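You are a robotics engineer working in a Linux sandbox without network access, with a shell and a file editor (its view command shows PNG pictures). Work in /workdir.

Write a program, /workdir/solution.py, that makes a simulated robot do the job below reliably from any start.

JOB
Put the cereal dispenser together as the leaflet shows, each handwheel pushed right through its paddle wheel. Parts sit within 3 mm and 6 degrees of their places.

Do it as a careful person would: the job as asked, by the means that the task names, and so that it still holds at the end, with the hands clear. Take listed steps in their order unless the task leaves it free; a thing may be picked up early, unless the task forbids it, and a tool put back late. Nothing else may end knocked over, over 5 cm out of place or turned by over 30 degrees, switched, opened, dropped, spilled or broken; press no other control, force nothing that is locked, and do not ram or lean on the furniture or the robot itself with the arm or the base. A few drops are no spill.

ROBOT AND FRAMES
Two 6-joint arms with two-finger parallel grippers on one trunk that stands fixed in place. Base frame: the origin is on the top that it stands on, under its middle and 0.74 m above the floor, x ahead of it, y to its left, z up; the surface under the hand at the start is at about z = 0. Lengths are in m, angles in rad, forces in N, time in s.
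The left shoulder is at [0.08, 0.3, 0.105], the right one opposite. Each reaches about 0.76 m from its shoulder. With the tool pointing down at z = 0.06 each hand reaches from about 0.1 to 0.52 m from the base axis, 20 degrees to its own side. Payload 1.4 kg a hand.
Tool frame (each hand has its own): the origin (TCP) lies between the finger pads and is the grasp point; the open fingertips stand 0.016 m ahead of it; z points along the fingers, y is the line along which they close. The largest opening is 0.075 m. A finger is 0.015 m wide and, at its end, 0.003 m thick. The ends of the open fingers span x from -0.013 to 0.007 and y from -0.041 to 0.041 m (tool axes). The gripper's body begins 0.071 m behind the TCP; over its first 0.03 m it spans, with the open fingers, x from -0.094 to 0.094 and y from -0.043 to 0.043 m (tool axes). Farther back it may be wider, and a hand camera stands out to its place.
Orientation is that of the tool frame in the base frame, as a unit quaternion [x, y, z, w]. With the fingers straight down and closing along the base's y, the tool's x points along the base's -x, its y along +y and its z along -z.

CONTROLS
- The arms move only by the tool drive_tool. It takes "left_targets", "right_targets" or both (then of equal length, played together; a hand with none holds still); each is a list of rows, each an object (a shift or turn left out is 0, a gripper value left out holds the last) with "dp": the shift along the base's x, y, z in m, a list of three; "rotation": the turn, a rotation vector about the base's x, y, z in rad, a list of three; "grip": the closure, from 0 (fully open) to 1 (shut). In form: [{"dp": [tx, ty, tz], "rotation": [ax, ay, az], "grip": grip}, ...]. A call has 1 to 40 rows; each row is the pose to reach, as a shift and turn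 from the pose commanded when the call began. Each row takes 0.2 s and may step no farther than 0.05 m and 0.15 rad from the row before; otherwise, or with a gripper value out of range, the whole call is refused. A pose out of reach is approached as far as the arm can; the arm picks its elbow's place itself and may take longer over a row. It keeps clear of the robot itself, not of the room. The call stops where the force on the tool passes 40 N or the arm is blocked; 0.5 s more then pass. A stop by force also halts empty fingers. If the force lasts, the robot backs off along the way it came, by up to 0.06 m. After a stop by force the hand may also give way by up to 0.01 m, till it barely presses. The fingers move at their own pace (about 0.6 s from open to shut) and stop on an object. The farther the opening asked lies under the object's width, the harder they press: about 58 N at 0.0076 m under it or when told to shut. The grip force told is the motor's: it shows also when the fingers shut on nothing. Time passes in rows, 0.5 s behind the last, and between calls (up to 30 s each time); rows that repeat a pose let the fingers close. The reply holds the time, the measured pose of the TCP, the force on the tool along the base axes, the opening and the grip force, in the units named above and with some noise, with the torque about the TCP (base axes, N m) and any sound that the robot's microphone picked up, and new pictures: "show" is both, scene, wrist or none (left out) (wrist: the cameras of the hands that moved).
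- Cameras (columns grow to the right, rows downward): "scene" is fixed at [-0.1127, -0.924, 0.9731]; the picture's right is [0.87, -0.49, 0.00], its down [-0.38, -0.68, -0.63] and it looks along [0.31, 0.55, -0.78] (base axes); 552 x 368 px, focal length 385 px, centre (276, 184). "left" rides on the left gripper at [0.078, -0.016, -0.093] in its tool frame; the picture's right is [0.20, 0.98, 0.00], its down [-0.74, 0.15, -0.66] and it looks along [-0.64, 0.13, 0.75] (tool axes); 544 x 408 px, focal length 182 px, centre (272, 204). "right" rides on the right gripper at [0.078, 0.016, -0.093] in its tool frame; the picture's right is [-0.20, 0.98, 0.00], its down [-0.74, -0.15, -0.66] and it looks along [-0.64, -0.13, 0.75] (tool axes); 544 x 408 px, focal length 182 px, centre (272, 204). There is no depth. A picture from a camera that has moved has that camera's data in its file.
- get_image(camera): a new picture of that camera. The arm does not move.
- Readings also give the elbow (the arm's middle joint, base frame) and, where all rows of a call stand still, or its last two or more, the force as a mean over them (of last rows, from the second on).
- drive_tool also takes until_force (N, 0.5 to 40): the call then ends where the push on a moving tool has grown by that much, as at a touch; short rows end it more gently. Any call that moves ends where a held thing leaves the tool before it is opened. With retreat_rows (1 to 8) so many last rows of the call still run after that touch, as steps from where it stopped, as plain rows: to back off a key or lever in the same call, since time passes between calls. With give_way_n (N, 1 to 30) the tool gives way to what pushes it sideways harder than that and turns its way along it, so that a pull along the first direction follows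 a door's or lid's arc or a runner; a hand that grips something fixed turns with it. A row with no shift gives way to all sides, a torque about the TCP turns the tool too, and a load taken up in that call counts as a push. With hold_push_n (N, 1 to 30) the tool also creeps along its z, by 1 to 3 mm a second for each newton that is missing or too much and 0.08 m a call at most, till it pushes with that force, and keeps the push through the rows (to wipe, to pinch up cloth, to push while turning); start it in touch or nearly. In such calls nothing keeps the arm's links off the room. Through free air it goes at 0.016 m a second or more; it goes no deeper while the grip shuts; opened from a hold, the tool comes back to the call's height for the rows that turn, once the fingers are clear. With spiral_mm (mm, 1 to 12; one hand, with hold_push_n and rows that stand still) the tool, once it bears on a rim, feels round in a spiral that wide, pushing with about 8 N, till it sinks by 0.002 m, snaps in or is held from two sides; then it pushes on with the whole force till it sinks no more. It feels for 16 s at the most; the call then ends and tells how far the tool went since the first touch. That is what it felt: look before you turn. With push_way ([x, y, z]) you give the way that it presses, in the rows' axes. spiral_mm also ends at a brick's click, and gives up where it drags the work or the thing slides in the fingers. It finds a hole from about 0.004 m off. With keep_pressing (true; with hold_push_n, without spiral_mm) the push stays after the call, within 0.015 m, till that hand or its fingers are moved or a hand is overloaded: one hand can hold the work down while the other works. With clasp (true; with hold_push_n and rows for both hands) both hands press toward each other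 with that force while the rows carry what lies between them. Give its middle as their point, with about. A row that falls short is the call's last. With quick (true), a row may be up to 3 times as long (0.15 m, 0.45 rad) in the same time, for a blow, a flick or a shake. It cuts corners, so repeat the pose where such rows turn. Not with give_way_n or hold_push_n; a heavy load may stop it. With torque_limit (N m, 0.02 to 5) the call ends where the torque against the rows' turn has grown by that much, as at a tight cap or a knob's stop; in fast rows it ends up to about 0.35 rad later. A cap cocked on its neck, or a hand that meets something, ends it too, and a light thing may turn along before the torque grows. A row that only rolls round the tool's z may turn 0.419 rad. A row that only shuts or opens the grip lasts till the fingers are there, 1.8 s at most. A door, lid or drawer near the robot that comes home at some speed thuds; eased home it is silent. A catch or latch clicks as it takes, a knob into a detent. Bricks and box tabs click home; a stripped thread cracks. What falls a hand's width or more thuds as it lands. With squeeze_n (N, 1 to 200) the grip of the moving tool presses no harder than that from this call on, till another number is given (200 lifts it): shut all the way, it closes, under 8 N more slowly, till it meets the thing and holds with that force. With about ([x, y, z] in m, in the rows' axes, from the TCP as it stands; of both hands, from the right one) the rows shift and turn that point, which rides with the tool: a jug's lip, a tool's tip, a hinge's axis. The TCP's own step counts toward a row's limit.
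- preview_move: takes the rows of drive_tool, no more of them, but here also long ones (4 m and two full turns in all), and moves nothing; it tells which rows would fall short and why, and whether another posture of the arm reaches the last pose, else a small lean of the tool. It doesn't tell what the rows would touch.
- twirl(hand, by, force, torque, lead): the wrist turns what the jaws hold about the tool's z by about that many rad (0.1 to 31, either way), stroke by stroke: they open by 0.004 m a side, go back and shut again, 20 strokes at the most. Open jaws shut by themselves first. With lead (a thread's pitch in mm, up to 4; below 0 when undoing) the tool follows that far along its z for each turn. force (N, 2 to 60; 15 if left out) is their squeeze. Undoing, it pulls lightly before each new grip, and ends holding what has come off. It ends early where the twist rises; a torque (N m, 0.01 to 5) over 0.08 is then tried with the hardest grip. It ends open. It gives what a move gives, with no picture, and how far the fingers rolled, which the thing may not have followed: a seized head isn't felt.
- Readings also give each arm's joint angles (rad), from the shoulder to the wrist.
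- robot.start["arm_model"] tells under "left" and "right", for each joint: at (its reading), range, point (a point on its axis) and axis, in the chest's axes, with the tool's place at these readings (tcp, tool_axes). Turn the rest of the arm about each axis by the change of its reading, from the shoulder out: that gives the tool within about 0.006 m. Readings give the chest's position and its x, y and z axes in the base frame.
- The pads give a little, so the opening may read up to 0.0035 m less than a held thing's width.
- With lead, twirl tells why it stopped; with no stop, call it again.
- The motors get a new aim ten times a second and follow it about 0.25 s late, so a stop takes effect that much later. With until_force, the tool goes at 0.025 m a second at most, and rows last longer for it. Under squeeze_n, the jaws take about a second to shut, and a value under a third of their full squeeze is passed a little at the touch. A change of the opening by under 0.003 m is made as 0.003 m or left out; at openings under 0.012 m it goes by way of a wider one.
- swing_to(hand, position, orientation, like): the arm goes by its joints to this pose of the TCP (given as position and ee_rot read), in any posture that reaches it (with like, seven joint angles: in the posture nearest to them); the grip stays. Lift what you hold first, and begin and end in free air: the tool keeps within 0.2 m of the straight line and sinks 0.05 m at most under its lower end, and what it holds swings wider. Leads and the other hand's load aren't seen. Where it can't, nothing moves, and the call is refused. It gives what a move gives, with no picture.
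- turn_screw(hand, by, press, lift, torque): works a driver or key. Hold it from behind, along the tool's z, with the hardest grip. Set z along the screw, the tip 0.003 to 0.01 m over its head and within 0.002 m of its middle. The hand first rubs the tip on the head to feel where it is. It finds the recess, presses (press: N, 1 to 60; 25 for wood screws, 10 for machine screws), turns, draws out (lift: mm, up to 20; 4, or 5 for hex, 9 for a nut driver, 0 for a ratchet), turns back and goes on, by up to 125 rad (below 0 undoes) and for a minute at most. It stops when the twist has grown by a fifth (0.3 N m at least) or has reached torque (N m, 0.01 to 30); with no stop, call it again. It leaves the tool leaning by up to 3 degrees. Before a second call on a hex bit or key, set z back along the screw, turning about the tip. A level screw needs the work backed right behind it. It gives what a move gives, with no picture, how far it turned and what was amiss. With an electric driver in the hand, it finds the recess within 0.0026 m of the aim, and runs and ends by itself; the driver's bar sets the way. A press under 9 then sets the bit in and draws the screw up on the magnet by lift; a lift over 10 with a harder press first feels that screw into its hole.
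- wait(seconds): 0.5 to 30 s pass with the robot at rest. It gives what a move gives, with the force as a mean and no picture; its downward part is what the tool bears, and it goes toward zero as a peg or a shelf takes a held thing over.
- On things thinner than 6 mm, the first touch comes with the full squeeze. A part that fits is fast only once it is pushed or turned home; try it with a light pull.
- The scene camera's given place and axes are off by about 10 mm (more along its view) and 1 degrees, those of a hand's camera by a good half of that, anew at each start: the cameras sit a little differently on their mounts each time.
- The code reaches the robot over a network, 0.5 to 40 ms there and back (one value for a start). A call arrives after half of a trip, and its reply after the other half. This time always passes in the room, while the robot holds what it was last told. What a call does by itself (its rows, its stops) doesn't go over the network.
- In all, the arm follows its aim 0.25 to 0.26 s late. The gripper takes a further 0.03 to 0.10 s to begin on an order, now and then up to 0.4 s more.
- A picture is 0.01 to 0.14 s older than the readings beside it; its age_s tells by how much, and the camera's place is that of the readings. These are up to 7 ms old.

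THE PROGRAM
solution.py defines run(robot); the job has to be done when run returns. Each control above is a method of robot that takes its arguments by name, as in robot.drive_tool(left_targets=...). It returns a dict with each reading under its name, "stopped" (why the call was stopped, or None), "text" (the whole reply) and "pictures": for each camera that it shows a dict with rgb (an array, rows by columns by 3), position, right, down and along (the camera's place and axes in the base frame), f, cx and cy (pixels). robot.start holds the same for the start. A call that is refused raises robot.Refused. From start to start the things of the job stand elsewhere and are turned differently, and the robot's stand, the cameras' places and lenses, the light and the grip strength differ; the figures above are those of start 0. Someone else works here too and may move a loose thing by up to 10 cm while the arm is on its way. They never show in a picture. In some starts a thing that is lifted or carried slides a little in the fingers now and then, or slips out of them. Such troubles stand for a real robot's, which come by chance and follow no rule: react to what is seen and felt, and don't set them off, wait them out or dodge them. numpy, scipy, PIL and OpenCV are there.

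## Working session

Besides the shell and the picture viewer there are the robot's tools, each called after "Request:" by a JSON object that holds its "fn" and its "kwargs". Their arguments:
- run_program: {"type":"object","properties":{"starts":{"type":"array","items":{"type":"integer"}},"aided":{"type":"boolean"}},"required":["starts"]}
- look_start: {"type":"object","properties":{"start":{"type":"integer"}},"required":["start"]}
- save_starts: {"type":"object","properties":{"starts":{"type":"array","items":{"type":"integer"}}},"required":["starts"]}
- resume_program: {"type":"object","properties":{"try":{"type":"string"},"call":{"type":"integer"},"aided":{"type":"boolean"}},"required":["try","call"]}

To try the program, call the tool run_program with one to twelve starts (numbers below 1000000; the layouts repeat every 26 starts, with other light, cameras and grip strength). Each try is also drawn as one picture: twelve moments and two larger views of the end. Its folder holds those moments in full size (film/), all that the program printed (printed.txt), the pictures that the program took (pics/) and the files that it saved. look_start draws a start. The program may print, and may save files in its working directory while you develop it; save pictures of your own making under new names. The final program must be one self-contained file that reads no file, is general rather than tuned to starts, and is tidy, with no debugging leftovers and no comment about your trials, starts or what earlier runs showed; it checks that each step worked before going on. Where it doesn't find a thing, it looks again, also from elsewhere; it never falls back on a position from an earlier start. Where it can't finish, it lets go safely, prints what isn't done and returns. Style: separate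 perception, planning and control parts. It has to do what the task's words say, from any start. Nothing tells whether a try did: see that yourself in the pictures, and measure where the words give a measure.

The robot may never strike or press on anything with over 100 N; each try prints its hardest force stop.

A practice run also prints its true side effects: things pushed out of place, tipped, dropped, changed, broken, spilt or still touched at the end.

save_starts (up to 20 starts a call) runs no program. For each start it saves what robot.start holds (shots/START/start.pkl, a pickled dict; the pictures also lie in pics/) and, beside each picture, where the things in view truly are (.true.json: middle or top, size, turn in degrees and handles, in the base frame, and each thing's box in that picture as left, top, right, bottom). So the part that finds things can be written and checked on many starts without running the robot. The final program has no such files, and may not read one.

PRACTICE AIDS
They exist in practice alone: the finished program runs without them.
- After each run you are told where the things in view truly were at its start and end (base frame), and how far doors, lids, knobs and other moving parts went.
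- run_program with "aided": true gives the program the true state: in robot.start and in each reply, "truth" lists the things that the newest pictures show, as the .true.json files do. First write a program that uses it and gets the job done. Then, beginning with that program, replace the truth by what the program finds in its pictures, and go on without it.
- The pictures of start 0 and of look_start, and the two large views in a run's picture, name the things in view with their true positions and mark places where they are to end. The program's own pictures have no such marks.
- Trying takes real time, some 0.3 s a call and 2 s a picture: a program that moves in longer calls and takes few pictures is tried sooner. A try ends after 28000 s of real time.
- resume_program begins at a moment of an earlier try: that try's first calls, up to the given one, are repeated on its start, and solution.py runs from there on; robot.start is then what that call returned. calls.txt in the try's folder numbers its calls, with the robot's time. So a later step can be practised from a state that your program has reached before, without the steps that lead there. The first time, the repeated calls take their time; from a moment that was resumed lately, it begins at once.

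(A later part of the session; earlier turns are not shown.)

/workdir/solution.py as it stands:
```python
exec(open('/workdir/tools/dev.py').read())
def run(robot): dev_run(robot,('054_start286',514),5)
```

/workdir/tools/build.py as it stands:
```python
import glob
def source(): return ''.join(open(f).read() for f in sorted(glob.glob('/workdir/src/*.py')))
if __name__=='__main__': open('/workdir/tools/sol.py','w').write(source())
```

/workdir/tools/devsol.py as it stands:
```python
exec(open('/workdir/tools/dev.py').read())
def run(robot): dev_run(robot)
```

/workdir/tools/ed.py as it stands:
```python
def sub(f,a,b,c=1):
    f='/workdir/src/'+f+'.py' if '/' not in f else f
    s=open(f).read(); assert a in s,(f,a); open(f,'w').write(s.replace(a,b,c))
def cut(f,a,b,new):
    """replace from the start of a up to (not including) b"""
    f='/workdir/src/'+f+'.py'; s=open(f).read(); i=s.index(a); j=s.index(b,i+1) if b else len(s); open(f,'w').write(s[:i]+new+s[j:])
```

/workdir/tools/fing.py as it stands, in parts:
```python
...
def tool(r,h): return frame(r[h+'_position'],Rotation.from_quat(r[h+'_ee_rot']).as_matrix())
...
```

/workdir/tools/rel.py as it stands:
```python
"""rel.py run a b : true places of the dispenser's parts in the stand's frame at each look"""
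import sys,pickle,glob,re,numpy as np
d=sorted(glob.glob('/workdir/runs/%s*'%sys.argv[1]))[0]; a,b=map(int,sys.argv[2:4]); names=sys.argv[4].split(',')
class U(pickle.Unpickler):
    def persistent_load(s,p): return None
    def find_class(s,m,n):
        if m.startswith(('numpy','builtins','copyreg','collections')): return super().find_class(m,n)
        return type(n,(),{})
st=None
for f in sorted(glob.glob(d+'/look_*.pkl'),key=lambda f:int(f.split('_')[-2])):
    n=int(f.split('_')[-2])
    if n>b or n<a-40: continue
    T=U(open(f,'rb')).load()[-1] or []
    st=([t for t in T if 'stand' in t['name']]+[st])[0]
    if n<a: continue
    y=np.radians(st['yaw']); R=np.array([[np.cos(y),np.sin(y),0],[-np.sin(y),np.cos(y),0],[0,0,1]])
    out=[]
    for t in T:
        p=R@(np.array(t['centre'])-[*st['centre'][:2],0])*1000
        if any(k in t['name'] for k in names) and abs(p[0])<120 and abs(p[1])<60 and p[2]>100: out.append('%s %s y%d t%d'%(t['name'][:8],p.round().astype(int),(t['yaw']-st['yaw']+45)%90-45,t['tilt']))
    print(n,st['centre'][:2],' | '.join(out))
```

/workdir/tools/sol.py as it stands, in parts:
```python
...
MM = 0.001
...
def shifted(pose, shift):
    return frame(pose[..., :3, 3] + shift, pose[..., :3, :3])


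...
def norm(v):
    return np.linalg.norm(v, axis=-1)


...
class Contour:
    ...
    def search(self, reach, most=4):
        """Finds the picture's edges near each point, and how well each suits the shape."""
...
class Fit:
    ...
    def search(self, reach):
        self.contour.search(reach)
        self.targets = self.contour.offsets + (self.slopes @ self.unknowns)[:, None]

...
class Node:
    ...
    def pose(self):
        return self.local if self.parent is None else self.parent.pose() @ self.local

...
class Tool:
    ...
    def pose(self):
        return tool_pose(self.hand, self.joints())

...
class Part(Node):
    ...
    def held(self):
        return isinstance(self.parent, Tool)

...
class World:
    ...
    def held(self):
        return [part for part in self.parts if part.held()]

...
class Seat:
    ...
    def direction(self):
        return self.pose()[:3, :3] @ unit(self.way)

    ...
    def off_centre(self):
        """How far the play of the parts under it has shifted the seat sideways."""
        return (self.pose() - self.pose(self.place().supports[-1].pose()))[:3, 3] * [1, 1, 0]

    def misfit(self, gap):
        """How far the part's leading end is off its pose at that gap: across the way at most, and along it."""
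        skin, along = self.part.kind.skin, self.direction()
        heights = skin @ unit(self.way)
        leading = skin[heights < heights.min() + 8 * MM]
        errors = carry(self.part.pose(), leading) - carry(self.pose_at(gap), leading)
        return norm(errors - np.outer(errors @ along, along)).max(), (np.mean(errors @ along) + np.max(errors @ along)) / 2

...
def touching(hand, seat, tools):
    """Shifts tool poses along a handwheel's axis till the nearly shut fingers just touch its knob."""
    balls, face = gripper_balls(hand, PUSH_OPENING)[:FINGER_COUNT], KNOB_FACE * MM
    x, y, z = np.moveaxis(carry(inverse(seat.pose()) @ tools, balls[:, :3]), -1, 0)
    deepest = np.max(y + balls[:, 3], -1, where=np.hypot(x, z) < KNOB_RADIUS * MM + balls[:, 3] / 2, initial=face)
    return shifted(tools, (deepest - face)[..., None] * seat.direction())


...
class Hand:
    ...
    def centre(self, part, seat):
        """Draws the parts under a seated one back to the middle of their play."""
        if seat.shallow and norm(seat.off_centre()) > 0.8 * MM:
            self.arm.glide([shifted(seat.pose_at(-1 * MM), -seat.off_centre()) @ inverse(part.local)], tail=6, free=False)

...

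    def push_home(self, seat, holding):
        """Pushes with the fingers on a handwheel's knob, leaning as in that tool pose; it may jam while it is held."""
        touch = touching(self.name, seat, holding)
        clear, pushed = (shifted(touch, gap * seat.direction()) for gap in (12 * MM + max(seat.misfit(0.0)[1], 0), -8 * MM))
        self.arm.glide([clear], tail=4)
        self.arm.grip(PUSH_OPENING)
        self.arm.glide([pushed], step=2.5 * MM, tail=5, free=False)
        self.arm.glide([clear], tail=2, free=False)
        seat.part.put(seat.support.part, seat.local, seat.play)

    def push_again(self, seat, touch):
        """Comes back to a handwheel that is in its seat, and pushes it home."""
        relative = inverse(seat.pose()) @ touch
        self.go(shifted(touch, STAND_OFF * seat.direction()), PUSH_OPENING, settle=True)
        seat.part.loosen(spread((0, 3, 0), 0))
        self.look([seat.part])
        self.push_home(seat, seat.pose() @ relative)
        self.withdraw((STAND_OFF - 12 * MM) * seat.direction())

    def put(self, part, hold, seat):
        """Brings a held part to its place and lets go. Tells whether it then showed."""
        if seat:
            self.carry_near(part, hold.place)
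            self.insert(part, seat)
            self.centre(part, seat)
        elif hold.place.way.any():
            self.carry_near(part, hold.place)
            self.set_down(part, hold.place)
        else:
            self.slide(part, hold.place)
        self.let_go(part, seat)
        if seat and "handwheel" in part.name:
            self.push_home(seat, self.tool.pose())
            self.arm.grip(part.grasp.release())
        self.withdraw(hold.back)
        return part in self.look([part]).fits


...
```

```bash
cd /workdir; X="CHECKPOINT|plan 0" N=70 W=170 tools/lg 055_start286 514; python3 tools/rel.py 055_start286 514 600 handw,chute | cut -c1-230
```

```text
/workdir/runs/055_start286
514 0 PUSH green handwheel right [ 44. -45. 132. 69. 117. -63.]
517 1059 look right grha 0.72/58
517 1059 misfit@0 0.9 2.6 [-0.2 -2.7 -0.5 0.3 -4.6 -0.6]
518 1062 glide err [-1.2 -1.7 2. ] [ 0.6 -0.2 -0.6] F [-2.8, 0.5, -0.8]
519 1062 grip 9 -> 8.9
520 1066 glide err [-7.6 -4.4 -4.4] [-0.5 2.4 -0.4] F [-2.6, 0.1, 0.8]
521 1068 glide err [1. 3.7 0. ] [0.8 0.6 0.4] F [2.0, -2.6, -0.7]
522 1070 glide err [-0.3 3.5 -1.8] [0.9 0.6 0.6] F [2.6, -1.4, -1.2]
522 1070 PUSHED green handwheel
524 1080 PUSH orange handwheel left [ 82. 10. 117. -21. 128. -15.]
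527 1091 look left orha 0.63/50
527 1091 misfit@0 1.3 4.6 [ 0.7 -4.7 -0.1 1.7 -0.7 0.1]
528 1094 glide err [-0.2 2.4 -2.5] [0.2 0. 0.5] F [-0.7, 1.3, -2.5]
529 1094 grip 9 -> 9.6
530 1098 glide err [-7.8 -4.4 4.4] [-0.7 0.6 -1.4] F [-3.2, -0.8, 0.0]
531 1100 glide err [ 1. -1. 2.] [-0.3 -0. -0.3] F [0.3, 1.6, -1.5]
532 1103 glide err [ 2.4 -2.2 4. ] [-0.5 -0.2 -0.2] F [0.8, 0.7, -1.8]
532 1103 PUSHED orange handwheel
534 1108 look left tr 0.49/47 br 0.42/130 ch 0.60/35 ho 0.47/80 orha 0.72/29 orli 0.47/81 ch 0.45/26 ho 0.44/116 grha 0.69/29 grli 0.55/125
536 1112 look left tr 0.53/36 br 0.49/96 ch 0.55/39 !pawh 0.00/0 ho 0.55/51 orha 0.69/27 orli 0.53/99 !ch 0.00/0 !pawh 0.00/0 ho 0.50/110 grha 0.61/15 grli 0.42/48
538 1116 look left tr 0.55/17 br 0.60/63 ch 0.57/31 !pawh 0.00/0 ho 0.67/19 !orha 0.00/0 orli 0.55/90 !ch 0.00/0 !pawh 0.00/0 ho 0.47/90 !grha 0.00/0 grli 0.50/38
538 1116 verify orha True 0.20
538 1116 verify grha True 0.26
538 1116 misfit@0 0.7 -0.4 [ 0.1 0.1 -0.5 0.1 -0.2 -0.4]
538 1116 verify orli True 0.18
538 1116 misfit@0 0.7 -0.4 [ 0.1 0.1 -0.5 0.1 -0.2 -0.4]
541 1129 look right orli 0.50/164
541 1129 misfit@0 0.6 -0.4 [ 0.1 0.1 -0.5 0.1 -0.2 -0.4]
541 1129 misfit@0 0.6 -0.4 [ 0.1 0.1 -0.5 0.1 -0.2 -0.4]
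541 1129 misfit@0 1.8 0.0 [ 0.1 -1.7 -0.2 0.4 -0.1 -0. ]
541 1129 verify grli True 0.36
541 1129 misfit@0 1.8 0.0 [ 0.1 -1.7 -0.2 0.4 -0.1 -0. ]
543 1131 look right grli 0.58/307
543 1131 misfit@0 1.9 -0.0 [ 0.1 -1.8 -0.2 0.4 -0.1 -0.1]
543 1131 misfit@0 1.9 -0.0 [ 0.1 -1.8 -0.2 0.4 -0.1 -0.1]
543 1131 FINISHED
546 1141 look left 
547 1141 look scene 
547 1141 misfit@0 1.8 0.1 [-1. 0.5 -0. -0. -0.1 -0.4]
547 1141 END tr [ 0. 0. -0.] yaw 0.0 tilt 0 bel 0.36
547 1141 END br [0. 1. 0.] yaw 0.0 tilt 0 bel 0.87
547 1141 END ch [1. 1. 0.] yaw 0.0 tilt 0 bel 0.21
547 1141 END ch [1. 1. 0.] yaw 0.0 tilt 0 bel 0.26
547 1141 END pawh [ 2. 2. -0.] yaw 0.0 tilt 90 bel 0.05
547 1141 END pawh [ 1. 1. -0.] yaw 0.0 tilt 90 bel 0.49
547 1141 END orha [ 2. 1.2 -0. ] yaw -5.0 tilt 91 bel 0.26
547 1141 END grha [ 1. 1.2 -0. ] yaw 1.0 tilt 91 bel 0.26
547 1141 misfit@0 0.9 -0.1 [-0.4 0.6 -0.2 0.2 0.1 -0.2]
547 1141 END ho [1. 2. 0.] yaw 0.0 tilt 0 bel 0.17
547 1141 misfit@0 2.4 -0.7 [-0.1 2.3 -0.8 0.1 0. 0.2]
547 1141 END ho [1. 2. 0.] yaw 0.0 tilt 0 bel 0.52
547 1141 misfit@0 0.5 -0.4 [ 0.1 0.1 -0.5 0.1 -0.2 -0.3]
547 1141 END orli [ 1. 2. -0.] yaw 0.0 tilt 0 bel 0.17
547 1141 misfit@0 1.9 -0.0 [ 0.1 -1.8 -0.2 0.4 -0.1 -0.1]
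547 1141 END grli [ 1. 2. -0.] yaw 0.0 tilt 0 bel 0.37
517 [0.299, -0.223] dispense [-59   1 139] y-1 t0 | dispense [ 61   0 139] y0 t0 | green ha [ 61 -12 157] y-1 t92
527 [0.299, -0.223] dispense [-59   1 139] y-1 t0 | orange h [-59 -15 157] y-6 t92 | dispense [ 61   1 139] y0 t0 | green ha [ 61  -9 157] y1 t91
534 [0.299, -0.223] dispense [-59   1 139] y0 t0 | orange h [-58  -9 157] y-5 t91 | dispense [ 61   1 139] y0 t0 | green ha [ 61  -9 157] y1 t91
536 [0.299, -0.223] dispense [-59   1 139] y0 t0 | orange h [-58  -9 157] y-5 t91 | dispense [ 61   1 139] y0 t0 | green ha [ 61  -9 157] y1 t91
538 [0.299, -0.223] dispense [-59   1 139] y0 t0 | orange h [-58  -9 157] y-5 t91 | dispense [ 61   1 139] y0 t0 | green ha [ 61  -9 157] y1 t91
541 [0.299, -0.223] dispense [-59   1 139] y0 t0 | orange h [-58  -9 157] y-5 t91 | dispense [ 61   1 139] y0 t0 | green ha [ 61  -9 157] y1 t91
543 [0.299, -0.223] dispense [-59   1 139] y0 t0 | orange h [-58  -9 157] y-5 t91 | dispense [ 61   1 139] y0 t0 | green ha [ 61  -9 157] y1 t91
546 [0.299, -0.223] dispense [-59   1 139] y0 t0 | orange h [-58  -9 157] y-5 t91 | dispense [ 61   1 139] y0 t0 | green ha [ 61  -9 157] y1 t91
547 [0.299, -0.223] dispense [-59   1 139] y0 t0 | orange h [-58  -9 157] y-5 t91 | dispense [ 61   1 139] y0 t0 | green ha [ 61  -9 157] y1 t91
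```

View /workdir/start0/pics/000_scene.png

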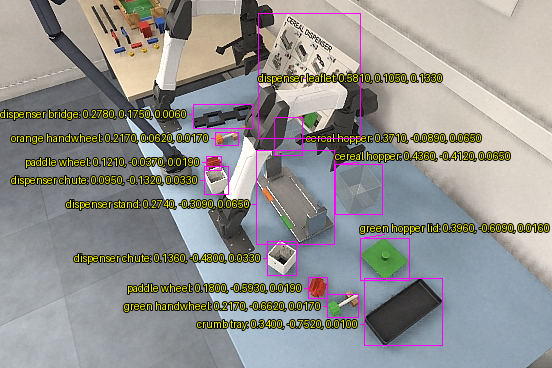

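```bash
cd /workdir; for r in runs/05[1-3]*; do echo ${r:5} $(grep -h " END" $r/log.txt | python3 -c "
import sys,re,numpy as np
print(' '.join('%s:%.1f'%(l.split()[3],np.linalg.norm(np.array(re.search(r'\[(.*?)\]',l).group(1).split(),float))) for l in sys.stdin))"); done
```

```text
051_start270
052_start270
053_start269 tr:0.0 br:0.0 ch:0.4 ch:0.9 pawh:0.9 pawh:0.9 orha:0.6 grha:1.3 ho:0.9 ho:0.9 orli:1.6 grli:0.9
053_start270 tr:0.0 br:0.0 ch:0.1 ch:1.1 pawh:0.1 pawh:1.1 orha:0.3 grha:0.5 ho:0.9 ho:2.1 orli:2.1 grli:2.1
053_start271 tr:1.4 br:1.0 ch:0.1 ch:1.0 pawh:1.0 pawh:2.0 orha:330.9 grha:347.1 ho:503.1 ho:532.0 orli:393.7 grli:351.5
053_start284 tr:1.0 br:1.0 ch:1.1 ch:1.1 pawh:1.1 pawh:0.1 orha:0.7 grha:1.1 ho:1.1 ho:1.6 orli:1.1 grli:1.1
053_start285 tr:1.0 br:1.0 ch:1.1 ch:1.3 pawh:2.4 pawh:2.1 orha:0.7 grha:1.8 ho:1.1 ho:2.1 orli:2.1 grli:2.1
053_start286 tr:0.0 br:1.0 ch:1.0 ch:1.4 pawh:2.0 pawh:0.0 orha:1.6 grha:0.8 ho:1.0 ho:1.4 orli:2.0 grli:2.0
053_start287 tr:1.0 br:1.0 ch:0.6 ch:0.9 pawh:0.6 pawh:0.9 orha:0.5 grha:1.4 ho:0.6 ho:0.9 orli:1.4 grli:1.8
053_start288 tr:1.0 br:0.0 ch:0.6 ch:0.9 pawh:0.6 pawh:0.6 orha:0.6 grha:0.8 ho:1.4 ho:0.8 orli:1.4 grli:1.7
```

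```bash
cd /workdir; cat > /tmp/e.py <<'E'
exec(open('/workdir/tools/ed.py').read())
sub('n_handle','''    def push_home(self, seat, holding):
        """Pushes with the fingers on a handwheel's knob, leaning as in that tool pose; it may jam while it is held."""
        touch = touching(self.name, seat, holding)
        clear, pushed = (shifted(touch, gap * seat.direction()) for gap in (12 * MM + max(seat.misfit(0.0)[1], 0), -8 * MM))''','''    def push_home(self, seat, holding, beyond):
        """Pushes with the fingers on a handwheel's knob, leaning as in that tool pose and aiming that far beyond its seat."""
        touch = touching(self.name, seat, holding)
        clear, pushed = (shifted(touch, gap * seat.direction()) for gap in (12 * MM + max(seat.misfit(0.0)[1], 0), -beyond))''')
sub('n_handle','''and pushes it home."""
        relative''','''and pushes it home, too lightly to shove its chute off centre."""
        relative''')
sub('n_handle','self.push_home(seat, seat.pose() @ relative)','self.push_home(seat, seat.pose() @ relative, 2.5 * MM + np.clip(seat.off_centre() @ seat.direction(), -MM, MM))')
sub('n_handle','self.push_home(seat, self.tool.pose())','self.push_home(seat, self.tool.pose(), 8 * MM)')
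E
python3 /tmp/e.py; python3 tools/build.py
```

```text
(no output)
```

Request:
{"fn": "resume_program", "kwargs": {"try": "054_start286", "call": 514, "aided": true}}

```text
start 286: the program ran to its end; ended at 1140 s after 33 calls; force stops 0; side effects: none; picture: runs/056_start286/film.png
truly, at the start (base frame, m): dispenser stand middle [0.274, -0.309, 0.065], turned -90.0 degrees; crumb tray middle [0.34, -0.752, 0.01], turned 3.0 degrees; dispenser bridge middle [0.278, 0.175, 0.006], turned -12.0 degrees; dispenser chute middle [0.095, -0.132, 0.033], turned -93.0 degrees; paddle wheel middle [0.121, -0.037, 0.019], turned -99.0 degrees; orange handwheel middle [0.217, 0.062, 0.017], turned -90.0 degrees; cereal hopper middle [0.371, -0.089, 0.065], turned -103.0 degrees; orange hopper lid middle [0.34, 0.041, 0.016], turned -88.0 degrees; dispenser chute middle [0.136, -0.48, 0.033], turned -67.0 degrees; paddle wheel middle [0.18, -0.593, 0.019], turned -53.0 degrees; green handwheel middle [0.217, -0.662, 0.017], turned -90.0 degrees; cereal hopper middle [0.436, -0.412, 0.065], turned -97.0 degrees; green hopper lid middle [0.396, -0.609, 0.016], turned -84.0 degrees; dispenser leaflet middle [0.581, 0.105, 0.133], turned -86.0 degrees; card deck middle [0.585, 0.62, 0.01], turned -83.0 degrees
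truly, at the end (base frame, m): dispenser stand middle [0.299, -0.223, 0.065], turned -90.0 degrees; crumb tray middle [0.299, -0.223, 0.026], turned -90.0 degrees; dispenser bridge middle [0.3, -0.223, 0.116], turned 90.0 degrees; dispenser chute middle [0.3, -0.164, 0.139], turned 90.0 degrees; paddle wheel middle [0.301, -0.165, 0.157], turned 90.0 degrees; orange handwheel middle [0.29, -0.165, 0.157], turned -95.0 degrees; cereal hopper middle [0.301, -0.164, 0.231], turned 180.0 degrees; orange hopper lid middle [0.301, -0.163, 0.305], turned -90.0 degrees; dispenser chute middle [0.3, -0.284, 0.139], turned -90.0 degrees; paddle wheel middle [0.3, -0.284, 0.157], turned 89.0 degrees; green handwheel middle [0.29, -0.284, 0.157], turned -92.0 degrees; cereal hopper middle [0.301, -0.284, 0.231], turned -90.0 degrees; green hopper lid middle [0.301, -0.284, 0.305], turned 0.0 degrees
The dispenser is put together.
```

```bash
cd /workdir; X="CHECKPOINT|plan 0|END|verify" N=18 W=170 tools/lg 056_start286 514; python3 tools/rel.py 056_start286 514 536 handw,chute | cut -c1-230
```

```text
/workdir/runs/056_start286
514 0 PUSH green handwheel right [ 44. -45. 132. 69. 117. -63.]
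517 1059 look right grha 0.72/58
517 1059 misfit@0 0.9 2.6 [-0.1 -2.6 -0.5 0.3 -4.2 -0.7]
518 1062 glide err [-0.9 -2.5 2.1] [ 0.5 -0.2 -0.7] F [-2.9, 0.5, -0.8]
519 1062 grip 9 -> 8.9
520 1066 glide err [-2.9 -2.6 -1.3] [-0.3 0.9 -0.2] F [-1.2, -1.9, -0.3]
521 1068 glide err [1.8 3.7 1.8] [0.8 0.1 0.7] F [-0.1, 0.5, 0.0]
522 1070 glide err [-0.2 4.3 -1.6] [0.8 0.4 0.8] F [2.2, -0.6, 0.1]
522 1070 PUSHED green handwheel
524 1080 PUSH orange handwheel left [ 82. 10. 117. -21. 128. -15.]
527 1090 look left orha 0.62/49
527 1090 misfit@0 1.4 4.3 [ 0.7 -4.4 -0.1 1.8 -0.8 0.1]
528 1093 glide err [-0.4 2.6 -1.1] [ 0.3 -0. 0.8] F [-1.0, 1.5, -1.0]
529 1094 grip 9 -> 9.6
530 1097 glide err [-2.6 -3.2 4.5] [-0.6 0.3 -0.4] F [-1.8, -0.2, -0.3]
531 1100 glide err [ 1.6 -1.8 1.3] [-0.1 -0.1 -0.2] F [0.5, 0.0, -1.0]
532 1102 glide err [ 2.7 -1.4 1.7] [-0. -0.1 -0.1] F [0.4, -2.2, -0.3]
532 1102 PUSHED orange handwheel
517 [0.299, -0.223] dispense [-59   1 139] y-1 t0 | orange h [-59 -15 157] y-6 t92 | dispense [ 61   0 139] y0 t0 | green ha [ 61 -12 157] y-1 t92
527 [0.299, -0.223] dispense [-59   1 139] y-1 t0 | orange h [-59 -15 157] y-6 t92 | dispense [ 61   1 139] y0 t0 | green ha [ 61  -9 157] y-2 t91
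534 [0.299, -0.223] dispense [-59   1 139] y0 t0 | orange h [-58  -9 157] y-5 t91 | dispense [ 61   1 139] y0 t0 | green ha [ 61  -9 157] y-2 t91
536 [0.299, -0.223] dispense [-59   1 139] y0 t0 | orange h [-58  -9 157] y-5 t91 | dispense [ 61   1 139] y0 t0 | green ha [ 61  -9 157] y-2 t91
```

```bash
cd /workdir; sed -i 's/relative, 2.5 \* MM + np.clip/relative, 1.2 * MM + np.clip/' src/n_handle.py; python3 tools/build.py; cp tools/devsol.py solution.py; cat tools/sm; df -h /workdir | tail -1; du -sh runs
```

```text
#!/bin/bash
# sm run : one summary per start
for d in /workdir/runs/$1*; do echo "== $(basename $d) $(tail -1 $d/log.txt | cut -c1-10)"; python3 - $d <<'P'
import sys,re
out=[];end=[]
for l in open(sys.argv[1]+'/log.txt'):
    w=l.split()
    if len(w)<3: continue
    if w[2]=='MOVE':
        m=re.match(r'.*MOVE (.*) (left|right) \S+ (seat)?',l); out.append(''.join(x[0] for x in m[1].split()) if ' ' in m[1] else m[1][:2]); out[-1]+=('' if m[3] else '>')+m[2][0].upper()
    elif w[2] in('TROUBLE','STOPPING'): out.append('\n  !%s %s\n '%(w[0],l.split(w[2])[1].split(' T [')[0].strip()[:100]))
    elif w[2]=='FINISHED': out.append('FIN')
    elif w[2]=='END':
        v=[float(x) for x in l.split('[')[1].split(']')[0].split()]; e=sum(x*x for x in v)**.5; end.append('%s%.1f'%(w[3],e)+('/'+w[-1] if float(w[-1])>.7 else ''))
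txt=' '.join(out).split('\n'); res=[]; last=None; n=0
for t in txt:
    key=re.sub(r'!\d+ ','',t).strip()
    if t.strip().startswith('!'):
        if key==last: n+=1; res[-1]=first+' x%d'%(n+1); continue
        last=key; n=0; first=t; res.append(t)
    elif len(t.split())>1 or not res: res.append(t); last=None
print(' '+'\n'.join(res)); print('  END',' '.join(end))
P
grep -v "^Trying" $d/printed.txt | tail -3 | cut -c1-200; done
/dev/vda        252G   12G   70G  14% /
9.7G	runs
```

Request:
{"fn": "run_program", "kwargs": {"starts": [271,289,291,292,293,294,298,299,300,301,302,303], "aided": true}}

```text
start 271: the program ran to its end; ended at 1895 s after 1022 calls; force stops 0; side effects: none; picture: runs/057_start271/film.png
truly, at the start (base frame, m): dispenser stand middle [0.212, -0.204, 0.065], turned -95.0 degrees; crumb tray middle [0.162, -0.656, 0.01], turned -2.0 degrees; dispenser bridge middle [0.286, 0.292, 0.006], turned -21.0 degrees; dispenser chute middle [0.166, -0.004, 0.033], turned -111.0 degrees; paddle wheel middle [0.279, 0.014, 0.019], turned -100.0 degrees; orange handwheel middle [0.217, 0.162, 0.017], turned -90.0 degrees; cereal hopper middle [0.414, -0.05, 0.065], turned -89.0 degrees; orange hopper lid middle [0.381, 0.12, 0.016], turned -116.0 degrees; dispenser chute middle [0.123, -0.422, 0.033], turned -109.0 degrees; paddle wheel middle [0.219, -0.49, 0.019], turned -93.0 degrees; green handwheel middle [0.217, -0.562, 0.017], turned -90.0 degrees; cereal hopper middle [0.437, -0.297, 0.065], turned -84.0 degrees; green hopper lid middle [0.342, -0.445, 0.016], turned -57.0 degrees; dispenser leaflet middle [0.588, 0.128, 0.133], turned -89.0 degrees
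truly, at the end (base frame, m): dispenser stand middle [0.298, -0.195, 0.065], turned -94.0 degrees; crumb tray middle [0.299, -0.195, 0.026], turned 86.0 degrees; dispenser bridge middle [0.299, -0.195, 0.116], turned 86.0 degrees; dispenser chute middle [0.303, -0.136, 0.139], turned -94.0 degrees; paddle wheel middle [0.304, -0.137, 0.157], turned -94.0 degrees; orange handwheel middle [0.293, -0.136, 0.157], turned -94.0 degrees; cereal hopper middle [0.303, -0.136, 0.231], turned -94.0 degrees; orange hopper lid middle [0.303, -0.136, 0.305], turned -94.0 degrees; dispenser chute middle [0.296, -0.255, 0.139], turned -94.0 degrees; paddle wheel middle [0.295, -0.255, 0.157], turned -94.0 degrees; green handwheel middle [0.285, -0.254, 0.157], turned -94.0 degrees; cereal hopper middle [0.296, -0.255, 0.231], turned -94.0 degrees; green hopper lid middle [0.296, -0.255, 0.305], turned -94.0 degrees
The dispenser is put together.

start 289: the program ran to its end; ended at 1210 s after 572 calls; force stops 0; side effects: none; picture: runs/057_start289/film.png
truly, at the start (base frame, m): dispenser stand middle [0.245, -0.199, 0.065], turned -84.0 degrees; crumb tray middle [0.213, -0.707, 0.01], turned -16.0 degrees; dispenser bridge middle [0.293, 0.285, 0.006], turned -1.0 degrees; dispenser chute middle [0.171, 0.019, 0.033], turned -92.0 degrees; paddle wheel middle [0.118, 0.1, 0.019], turned -106.0 degrees; orange handwheel middle [0.217, 0.162, 0.017], turned -90.0 degrees; cereal hopper middle [0.421, -0.112, 0.065], turned -66.0 degrees; orange hopper lid middle [0.382, 0.129, 0.016], turned -81.0 degrees; dispenser chute middle [0.265, -0.412, 0.033], turned -84.0 degrees; paddle wheel middle [0.13, -0.415, 0.019], turned -66.0 degrees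; green handwheel middle [0.217, -0.562, 0.017], turned -90.0 degrees; cereal hopper middle [0.399, -0.417, 0.065], turned -70.0 degrees; green hopper lid middle [0.357, -0.573, 0.016], turned -92.0 degrees; dispenser leaflet middle [0.571, 0.184, 0.133], turned -91.0 degrees
truly, at the end (base frame, m): dispenser stand middle [0.284, -0.15, 0.065], turned -78.0 degrees; crumb tray middle [0.284, -0.151, 0.026], turned 102.0 degrees; dispenser bridge middle [0.285, -0.15, 0.116], turned -78.0 degrees; dispenser chute middle [0.273, -0.09, 0.139], turned -78.0 degrees; paddle wheel middle [0.273, -0.091, 0.157], turned 102.0 degrees; orange handwheel middle [0.263, -0.093, 0.157], turned 107.0 degrees; cereal hopper middle [0.273, -0.09, 0.231], turned -79.0 degrees; orange hopper lid middle [0.273, -0.09, 0.305], turned -169.0 degrees; dispenser chute middle [0.298, -0.208, 0.139], turned -78.0 degrees; green handwheel middle [0.287, -0.209, 0.157], turned -79.0 degrees; cereal hopper middle [0.298, -0.208, 0.231], turned -78.0 degrees; green hopper lid middle [0.298, -0.207, 0.305], turned -78.0 degrees
The dispenser is put together.

start 291: the program ran to its end; ended at 1036 s after 509 calls; force stops 0; side effects: none; picture: runs/057_start291/film.png
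truly, at the start (base frame, m): dispenser stand middle [0.236, -0.309, 0.065], turned -87.0 degrees; crumb tray middle [0.203, -0.764, 0.01], turned 6.0 degrees; dispenser bridge middle [0.209, 0.175, 0.006], turned 1.0 degrees; dispenser chute middle [0.119, -0.108, 0.033], turned -125.0 degrees; paddle wheel middle [0.244, -0.086, 0.019], turned -96.0 degrees; orange handwheel middle [0.217, 0.062, 0.017], turned -90.0 degrees; cereal hopper middle [0.371, -0.084, 0.065], turned -76.0 degrees; orange hopper lid middle [0.377, 0.045, 0.016], turned -96.0 degrees; green handwheel middle [0.217, -0.662, 0.017], turned -90.0 degrees; cereal hopper middle [0.458, -0.467, 0.065], turned -66.0 degrees; green hopper lid middle [0.344, -0.624, 0.016], turned -104.0 degrees; dispenser leaflet middle [0.591, 0.028, 0.133], turned -85.0 degrees; card deck middle [0.585, 0.62, 0.01], turned -83.0 degrees
truly, at the end (base frame, m): dispenser stand middle [0.314, -0.336, 0.065], turned -86.0 degrees; crumb tray middle [0.315, -0.335, 0.026], turned 94.0 degrees; dispenser bridge middle [0.315, -0.336, 0.116], turned -86.0 degrees; dispenser chute middle [0.312, -0.276, 0.139], turned 94.0 degrees; paddle wheel middle [0.312, -0.276, 0.157], turned -86.0 degrees; orange handwheel middle [0.301, -0.277, 0.157], turned 99.0 degrees; cereal hopper middle [0.312, -0.277, 0.231], turned -86.0 degrees; orange hopper lid middle [0.313, -0.276, 0.305], turned -176.0 degrees; dispenser chute middle [0.32, -0.395, 0.139], turned 94.0 degrees; paddle wheel middle [0.32, -0.395, 0.157], turned -86.0 degrees; green handwheel middle [0.309, -0.395, 0.157], turned -86.0 degrees; cereal hopper middle [0.32, -0.395, 0.231], turned 4.0 degrees; green hopper lid middle [0.321, -0.395, 0.305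], turned -86.0 degrees
The dispenser is put together.

start 292: the program ran to its end; ended at 1060 s after 528 calls; force stops 0; side effects: none; picture: runs/057_start292/film.png
truly, at the start (base frame, m): dispenser stand middle [0.269, -0.302, 0.065], turned -99.0 degrees; crumb tray middle [0.278, -0.786, 0.01], turned -23.0 degrees; dispenser bridge middle [0.252, 0.188, 0.006], turned -10.0 degrees; dispenser chute middle [0.155, -0.1, 0.033], turned -77.0 degrees; paddle wheel middle [0.147, -0.007, 0.019], turned -87.0 degrees; orange handwheel middle [0.217, 0.062, 0.017], turned -90.0 degrees; cereal hopper middle [0.321, -0.075, 0.065], turned -87.0 degrees; orange hopper lid middle [0.349, 0.054, 0.016], turned -95.0 degrees; dispenser chute middle [0.147, -0.534, 0.033], turned -90.0 degrees; paddle wheel middle [0.117, -0.611, 0.019], turned -75.0 degrees; green handwheel middle [0.217, -0.662, 0.017], turned -90.0 degrees; cereal hopper middle [0.426, -0.489, 0.065], turned -85.0 degrees; green hopper lid middle [0.352, -0.635, 0.016], turned -80.0 degrees; dispenser leaflet middle [0.602, -0.021, 0.133], turned -89.0 degrees; card deck middle [0.585, 0.62, 0.01], turned -83.0 degrees
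truly, at the end (base frame, m): dispenser stand middle [0.331, -0.28, 0.065], turned -97.0 degrees; crumb tray middle [0.332, -0.28, 0.026], turned 83.0 degrees; dispenser bridge middle [0.332, -0.281, 0.116], turned 83.0 degrees; dispenser chute middle [0.34, -0.222, 0.139], turned -97.0 degrees; paddle wheel middle [0.34, -0.222, 0.157], turned -97.0 degrees; orange handwheel middle [0.329, -0.221, 0.157], turned -102.0 degrees; cereal hopper middle [0.34, -0.222, 0.231], turned -97.0 degrees; orange hopper lid middle [0.34, -0.222, 0.305], turned -97.0 degrees; dispenser chute middle [0.325, -0.341, 0.139], turned -97.0 degrees; paddle wheel middle [0.324, -0.341, 0.157], turned 83.0 degrees; green handwheel middle [0.314, -0.339, 0.157], turned -96.0 degrees; cereal hopper middle [0.324, -0.341, 0.231], turned -96.0 degrees; green hopper lid middle [0.325, -0.34, 0.305], turned -6.0 degrees
The dispenser is put together.

start 293: the program ran to its end; ended at 1132 s after 543 calls; force stops 0; side effects: none; picture: runs/057_start293/film.png
truly, at the start (base frame, m): dispenser stand middle [0.191, -0.196, 0.065], turned -91.0 degrees; crumb tray middle [0.187, -0.698, 0.01], turned 2.0 degrees; dispenser bridge middle [0.268, 0.281, 0.006], turned 11.0 degrees; dispenser chute middle [0.189, 0.002, 0.033], turned -92.0 degrees; paddle wheel middle [0.219, 0.085, 0.019], turned -77.0 degrees; orange handwheel middle [0.217, 0.162, 0.017], turned -90.0 degrees; cereal hopper middle [0.387, -0.031, 0.065], turned -76.0 degrees; orange hopper lid middle [0.345, 0.121, 0.016], turned -116.0 degrees; dispenser chute middle [0.222, -0.387, 0.033], turned -87.0 degrees; paddle wheel middle [0.332, -0.417, 0.019], turned -79.0 degrees; cereal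 hopper middle [0.325, -0.317, 0.065], turned -94.0 degrees; green hopper lid middle [0.442, -0.537, 0.016], turned -83.0 degrees; dispenser leaflet middle [0.582, 0.134, 0.133], turned -94.0 degrees
truly, at the end (base frame, m): dispenser stand middle [0.287, -0.171, 0.065], turned -92.0 degrees; crumb tray middle [0.288, -0.17, 0.026], turned 88.0 degrees; dispenser bridge middle [0.288, -0.172, 0.116], turned -92.0 degrees; dispenser chute middle [0.29, -0.112, 0.139], turned 88.0 degrees; paddle wheel middle [0.29, -0.112, 0.157], turned -92.0 degrees; orange handwheel middle [0.279, -0.112, 0.157], turned -93.0 degrees; cereal hopper middle [0.29, -0.112, 0.231], turned -91.0 degrees; orange hopper lid middle [0.29, -0.111, 0.305], turned -91.0 degrees; dispenser chute middle [0.287, -0.231, 0.139], turned -92.0 degrees; paddle wheel middle [0.286, -0.231, 0.157], turned -92.0 degrees; green handwheel middle [0.276, -0.23, 0.157], turned -92.0 degrees; cereal hopper middle [0.287, -0.23, 0.231], turned -2.0 degrees; green hopper lid middle [0.287, -0.231, 0.305], turned -2.0 degrees
The dispenser is put together.

start 294: the program ran to its end; ended at 1118 s after 564 calls; force stops 0; side effects: none; picture: runs/057_start294/film.png
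truly, at the start (base frame, m): dispenser stand middle [0.225, -0.204, 0.065], turned -80.0 degrees; crumb tray middle [0.18, -0.703, 0.01], turned 20.0 degrees; dispenser bridge middle [0.275, 0.309, 0.006], turned 0.0 degrees; dispenser chute middle [0.155, 0.004, 0.033], turned -85.0 degrees; paddle wheel middle [0.215, 0.094, 0.019], turned -67.0 degrees; orange handwheel middle [0.217, 0.162, 0.017], turned -90.0 degrees; cereal hopper middle [0.327, 0.021, 0.065], turned -87.0 degrees; orange hopper lid middle [0.391, 0.161, 0.016], turned -86.0 degrees; dispenser chute middle [0.25, -0.412, 0.033], turned -81.0 degrees; paddle wheel middle [0.15, -0.454, 0.019], turned -109.0 degrees; green handwheel middle [0.217, -0.562, 0.017], turned -90.0 degrees; cereal hopper middle [0.442, -0.292, 0.065], turned -96.0 degrees; green hopper lid middle [0.379, -0.55, 0.016], turned -71.0 degrees; dispenser leaflet middle [0.589, 0.156, 0.133], turned -96.0 degrees
truly, at the end (base frame, m): dispenser stand middle [0.312, -0.207, 0.065], turned -83.0 degrees; crumb tray middle [0.313, -0.208, 0.026], turned -83.0 degrees; dispenser bridge middle [0.313, -0.207, 0.116], turned 97.0 degrees; dispenser chute middle [0.306, -0.146, 0.139], turned 98.0 degrees; paddle wheel middle [0.306, -0.147, 0.157], turned -82.0 degrees; orange handwheel middle [0.295, -0.148, 0.157], turned -88.0 degrees; cereal hopper middle [0.306, -0.147, 0.231], turned -82.0 degrees; orange hopper lid middle [0.307, -0.147, 0.305], turned -82.0 degrees; dispenser chute middle [0.321, -0.266, 0.139], turned -82.0 degrees; paddle wheel middle [0.321, -0.266, 0.157], turned -83.0 degrees; green handwheel middle [0.31, -0.267, 0.157], turned -82.0 degrees; cereal hopper middle [0.321, -0.266, 0.231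], turned -82.0 degrees; green hopper lid middle [0.321, -0.265, 0.305], turned 8.0 degrees
The dispenser is put together.

start 298: the program ran to its end; ended at 996 s after 496 calls; force stops 0; side effects: none; picture: runs/057_start298/film.png
truly, at the start (base frame, m): dispenser stand middle [0.275, -0.195, 0.065], turned -81.0 degrees; crumb tray middle [0.16, -0.705, 0.01], turned -32.0 degrees; dispenser bridge middle [0.297, 0.307, 0.006], turned 11.0 degrees; dispenser chute middle [0.2, 0.01, 0.033], turned -92.0 degrees; paddle wheel middle [0.102, 0.061, 0.019], turned -82.0 degrees; orange handwheel middle [0.217, 0.162, 0.017], turned -90.0 degrees; cereal hopper middle [0.325, 0.015, 0.065], turned -90.0 degrees; orange hopper lid middle [0.348, 0.152, 0.016], turned -108.0 degrees; dispenser chute middle [0.138, -0.383, 0.033], turned -76.0 degrees; paddle wheel middle [0.161, -0.467, 0.019], turned -95.0 degrees; green handwheel middle [0.217, -0.562, 0.017], turned -90.0 degrees; cereal hopper middle [0.325, -0.418, 0.065], turned -95.0 degrees; green hopper lid middle [0.361, -0.536, 0.016], turned -94.0 degrees; dispenser leaflet middle [0.599, 0.146, 0.133], turned -87.0 degrees
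truly, at the end (base frame, m): dispenser stand middle [0.318, -0.189, 0.065], turned -84.0 degrees; crumb tray middle [0.318, -0.189, 0.026], turned 96.0 degrees; dispenser bridge middle [0.318, -0.189, 0.116], turned -84.0 degrees; dispenser chute middle [0.313, -0.13, 0.139], turned -84.0 degrees; paddle wheel middle [0.313, -0.129, 0.157], turned 96.0 degrees; orange handwheel middle [0.302, -0.13, 0.157], turned -90.0 degrees; cereal hopper middle [0.313, -0.13, 0.231], turned -175.0 degrees; orange hopper lid middle [0.313, -0.129, 0.305], turned -175.0 degrees; dispenser chute middle [0.325, -0.248, 0.139], turned -84.0 degrees; paddle wheel middle [0.325, -0.248, 0.157], turned -84.0 degrees; green handwheel middle [0.314, -0.249, 0.157], turned -84.0 degrees; cereal hopper middle [0.325, -0.248, 0.231], turned -84.0 degrees; green hopper lid middle [0.325, -0.247, 0.305], turned -84.0 degrees
The dispenser is put together.

start 299: the program ran to its end; ended at 1175 s after 578 calls; force stops 0; side effects: none; picture: runs/057_start299/film.png
truly, at the start (base frame, m): dispenser stand middle [0.272, -0.201, 0.065], turned -77.0 degrees; crumb tray middle [0.195, -0.693, 0.01], turned 15.0 degrees; dispenser bridge middle [0.312, 0.284, 0.006], turned 0.0 degrees; dispenser chute middle [0.192, -0.001, 0.033], turned -91.0 degrees; paddle wheel middle [0.114, 0.021, 0.019], turned -63.0 degrees; orange handwheel middle [0.217, 0.162, 0.017], turned -90.0 degrees; cereal hopper middle [0.33, 0.021, 0.065], turned -99.0 degrees; orange hopper lid middle [0.337, 0.154, 0.016], turned -98.0 degrees; dispenser chute middle [0.167, -0.409, 0.033], turned -102.0 degrees; paddle wheel middle [0.192, -0.501, 0.019], turned -101.0 degrees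; green handwheel middle [0.217, -0.562, 0.017], turned -90.0 degrees; cereal hopper middle [0.334, -0.431, 0.065], turned -90.0 degrees; green hopper lid middle [0.406, -0.557, 0.016], turned -110.0 degrees; dispenser leaflet middle [0.599, 0.208, 0.133], turned -87.0 degrees
truly, at the end (base frame, m): dispenser stand middle [0.304, -0.197, 0.065], turned -80.0 degrees; crumb tray middle [0.304, -0.197, 0.026], turned 101.0 degrees; dispenser bridge middle [0.305, -0.196, 0.116], turned 100.0 degrees; dispenser chute middle [0.294, -0.137, 0.139], turned -78.0 degrees; paddle wheel middle [0.294, -0.138, 0.157], turned -78.0 degrees; orange handwheel middle [0.284, -0.139, 0.157], turned -84.0 degrees; cereal hopper middle [0.294, -0.137, 0.231], turned -78.0 degrees; orange hopper lid middle [0.294, -0.138, 0.305], turned -78.0 degrees; dispenser chute middle [0.315, -0.255, 0.139], turned -79.0 degrees; paddle wheel middle [0.316, -0.255, 0.157], turned -79.0 degrees; green handwheel middle [0.305, -0.257, 0.157], turned -79.0 degrees; cereal hopper middle [0.316, -0.255, 0.231], turned -78.0 degrees; green hopper lid middle [0.316, -0.256, 0.305], turned -78.0 degrees
The dispenser is put together.

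start 300: the program ran to its end; ended at 1215 s after 583 calls; force stops 0; side effects: none; picture: runs/057_start300/film.png
truly, at the start (base frame, m): dispenser stand middle [0.256, -0.302, 0.065], turned -97.0 degrees; crumb tray middle [0.29, -0.78, 0.01], turned 13.0 degrees; dispenser bridge middle [0.293, 0.2, 0.006], turned 19.0 degrees; dispenser chute middle [0.153, -0.095, 0.033], turned -83.0 degrees; paddle wheel middle [0.22, 0.0, 0.019], turned -86.0 degrees; orange handwheel middle [0.217, 0.062, 0.017], turned -90.0 degrees; cereal hopper middle [0.401, -0.102, 0.065], turned -86.0 degrees; orange hopper lid middle [0.333, 0.043, 0.016], turned -77.0 degrees; dispenser chute middle [0.115, -0.431, 0.033], turned -91.0 degrees; paddle wheel middle [0.258, -0.496, 0.019], turned -82.0 degrees; green handwheel middle [0.217, -0.662, 0.017], turned -90.0 degrees; cereal hopper middle [0.435, -0.452, 0.065], turned -126.0 degrees; green hopper lid middle [0.366, -0.614, 0.016], turned -70.0 degrees; dispenser leaflet middle [0.591, 0.09, 0.133], turned -85.0 degrees; card deck middle [0.585, 0.62, 0.01], turned -83.0 degrees
truly, at the end (base frame, m): dispenser stand middle [0.309, -0.244, 0.065], turned -98.0 degrees; crumb tray middle [0.309, -0.244, 0.026], turned -98.0 degrees; dispenser bridge middle [0.31, -0.243, 0.116], turned 82.0 degrees; dispenser chute middle [0.319, -0.184, 0.139], turned -98.0 degrees; paddle wheel middle [0.319, -0.184, 0.157], turned -97.0 degrees; orange handwheel middle [0.308, -0.183, 0.157], turned -99.0 degrees; cereal hopper middle [0.318, -0.184, 0.231], turned -98.0 degrees; orange hopper lid middle [0.318, -0.184, 0.305], turned -98.0 degrees; dispenser chute middle [0.302, -0.302, 0.139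], turned -98.0 degrees; paddle wheel middle [0.302, -0.302, 0.157], turned -98.0 degrees; green handwheel middle [0.291, -0.3, 0.157], turned -98.0 degrees; cereal hopper middle [0.302, -0.302, 0.231], turned -99.0 degrees; green hopper lid middle [0.303, -0.303, 0.305], turned -9.0 degrees
The dispenser is put together.

start 301: the program ran to its end; ended at 1034 s after 505 calls; force stops 0; side effects: none; picture: runs/057_start301/film.png
truly, at the start (base frame, m): dispenser stand middle [0.241, -0.302, 0.065], turned -87.0 degrees; crumb tray middle [0.219, -0.791, 0.01], turned 17.0 degrees; dispenser bridge middle [0.255, 0.199, 0.006], turned 3.0 degrees; dispenser chute middle [0.144, -0.09, 0.033], turned -100.0 degrees; paddle wheel middle [0.252, -0.041, 0.019], turned -105.0 degrees; orange handwheel middle [0.217, 0.062, 0.017], turned -90.0 degrees; cereal hopper middle [0.426, -0.166, 0.065], turned -89.0 degrees; orange hopper lid middle [0.386, -0.01, 0.016], turned -123.0 degrees; dispenser chute middle [0.289, -0.491, 0.033], turned -93.0 degrees; paddle wheel middle [0.111, -0.585, 0.019], turned -107.0 degrees; green handwheel middle [0.217, -0.662, 0.017], turned -90.0 degrees; cereal hopper middle [0.413, -0.464, 0.065], turned -117.0 degrees; green hopper lid middle [0.411, -0.632, 0.016], turned -83.0 degrees; dispenser leaflet middle [0.604, 0.043, 0.133], turned -88.0 degrees; card deck middle [0.585, 0.62, 0.01], turned -83.0 degrees
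truly, at the end (base frame, m): dispenser stand middle [0.314, -0.248, 0.065], turned -86.0 degrees; crumb tray middle [0.314, -0.249, 0.026], turned 94.0 degrees; dispenser bridge middle [0.314, -0.249, 0.116], turned -86.0 degrees; dispenser chute middle [0.31, -0.188, 0.139], turned -86.0 degrees; paddle wheel middle [0.311, -0.188, 0.157], turned -85.0 degrees; orange handwheel middle [0.3, -0.189, 0.157], turned 100.0 degrees; cereal hopper middle [0.31, -0.189, 0.231], turned -86.0 degrees; orange hopper lid middle [0.31, -0.188, 0.305], turned -86.0 degrees; dispenser chute middle [0.319, -0.309, 0.139], turned -84.0 degrees; paddle wheel middle [0.32, -0.309, 0.157], turned -84.0 degrees; green handwheel middle [0.308, -0.31, 0.157], turned -83.0 degrees; cereal hopper middle [0.319, -0.309, 0.231], turned -84.0 degrees; green hopper lid middle [0.319, -0.309, 0.305], turned -84.0 degrees
The dispenser is put together.

start 302: the program ran to its end; ended at 1105 s after 555 calls; force stops 0; side effects: none; picture: runs/057_start302/film.png
truly, at the start (base frame, m): dispenser stand middle [0.225, -0.295, 0.065], turned -86.0 degrees; crumb tray middle [0.225, -0.808, 0.01], turned 8.0 degrees; dispenser bridge middle [0.238, 0.2, 0.006], turned 3.0 degrees; dispenser chute middle [0.272, -0.103, 0.033], turned -92.0 degrees; paddle wheel middle [0.197, -0.038, 0.019], turned -80.0 degrees; orange handwheel middle [0.217, 0.062, 0.017], turned -90.0 degrees; cereal hopper middle [0.4, -0.1, 0.065], turned -113.0 degrees; orange hopper lid middle [0.371, 0.04, 0.016], turned -77.0 degrees; dispenser chute middle [0.141, -0.502, 0.033], turned -70.0 degrees; paddle wheel middle [0.234, -0.588, 0.019], turned -90.0 degrees; green handwheel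 middle [0.217, -0.662, 0.017], turned -90.0 degrees; cereal hopper middle [0.387, -0.436, 0.065], turned -87.0 degrees; green hopper lid middle [0.352, -0.657, 0.016], turned -81.0 degrees; dispenser leaflet middle [0.593, 0.032, 0.133], turned -92.0 degrees; card deck middle [0.585, 0.62, 0.01], turned -83.0 degrees
truly, at the end (base frame, m): dispenser stand middle [0.308, -0.299, 0.065], turned -91.0 degrees; crumb tray middle [0.308, -0.3, 0.026], turned -92.0 degrees; dispenser bridge middle [0.309, -0.299, 0.116], turned -91.0 degrees; dispenser chute middle [0.311, -0.24, 0.139], turned -91.0 degrees; paddle wheel middle [0.311, -0.24, 0.157], turned -91.0 degrees; orange handwheel middle [0.3, -0.24, 0.157], turned -93.0 degrees; cereal hopper middle [0.311, -0.24, 0.231], turned 177.0 degrees; orange hopper lid middle [0.312, -0.24, 0.305], turned -92.0 degrees; dispenser chute middle [0.308, -0.36, 0.139], turned -91.0 degrees; paddle wheel middle [0.308, -0.36, 0.157], turned -90.0 degrees; green handwheel middle [0.298, -0.36, 0.157], turned -90.0 degrees; cereal hopper middle [0.308, -0.359, 0.231], turned -90.0 degrees; green hopper lid middle [0.309, -0.359, 0.305], turned 0.0 degrees
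The dispenser is put together.

start 303: the program ran to its end; ended at 1037 s after 479 calls; force stops 0; side effects: none; picture: runs/057_start303/film.png
truly, at the start (base frame, m): dispenser stand middle [0.241, -0.305, 0.065], turned -94.0 degrees; crumb tray middle [0.187, -0.758, 0.01], turned -3.0 degrees; dispenser bridge middle [0.313, 0.204, 0.006], turned 2.0 degrees; dispenser chute middle [0.144, -0.101, 0.033], turned -69.0 degrees; paddle wheel middle [0.225, -0.007, 0.019], turned -90.0 degrees; orange handwheel middle [0.217, 0.062, 0.017], turned -90.0 degrees; cereal hopper middle [0.352, -0.071, 0.065], turned -88.0 degrees; orange hopper lid middle [0.343, 0.048, 0.016], turned -86.0 degrees; dispenser chute middle [0.113, -0.444, 0.033], turned -111.0 degrees; paddle wheel middle [0.185, -0.576, 0.019], turned -91.0 degrees; green handwheel middle [0.217, -0.662, 0.017], turned -90.0 degrees; cereal hopper middle [0.393, -0.513, 0.065], turned -63.0 degrees; green hopper lid middle [0.384, -0.661, 0.016], turned -102.0 degrees; dispenser leaflet middle [0.585, 0.127, 0.133], turned -87.0 degrees; card deck middle [0.585, 0.62, 0.01], turned -83.0 degrees
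truly, at the end (base frame, m): dispenser stand middle [0.33, -0.301, 0.065], turned -99.0 degrees; crumb tray middle [0.331, -0.3, 0.026], turned 81.0 degrees; dispenser bridge middle [0.33, -0.301, 0.116], turned 81.0 degrees; dispenser chute middle [0.339, -0.243, 0.139], turned -99.0 degrees; paddle wheel middle [0.338, -0.243, 0.157], turned -99.0 degrees; orange handwheel middle [0.328, -0.241, 0.157], turned -100.0 degrees; cereal hopper middle [0.338, -0.243, 0.231], turned -99.0 degrees; orange hopper lid middle [0.343, 0.048, 0.016], turned -86.0 degrees; dispenser chute middle [0.322, -0.361, 0.139], turned -99.0 degrees; paddle wheel middle [0.322, -0.361, 0.157], turned -98.0 degrees; green handwheel middle [0.311, -0.36, 0.157], turned -98.0 degrees; cereal hopper middle [0.393, -0.513, 0.065], turned -63.0 degrees; green hopper lid middle [0.384, -0.661, 0.016], turned -102.0 degrees
Not done, or not in its place: hopper, orange lid, green lid.
```

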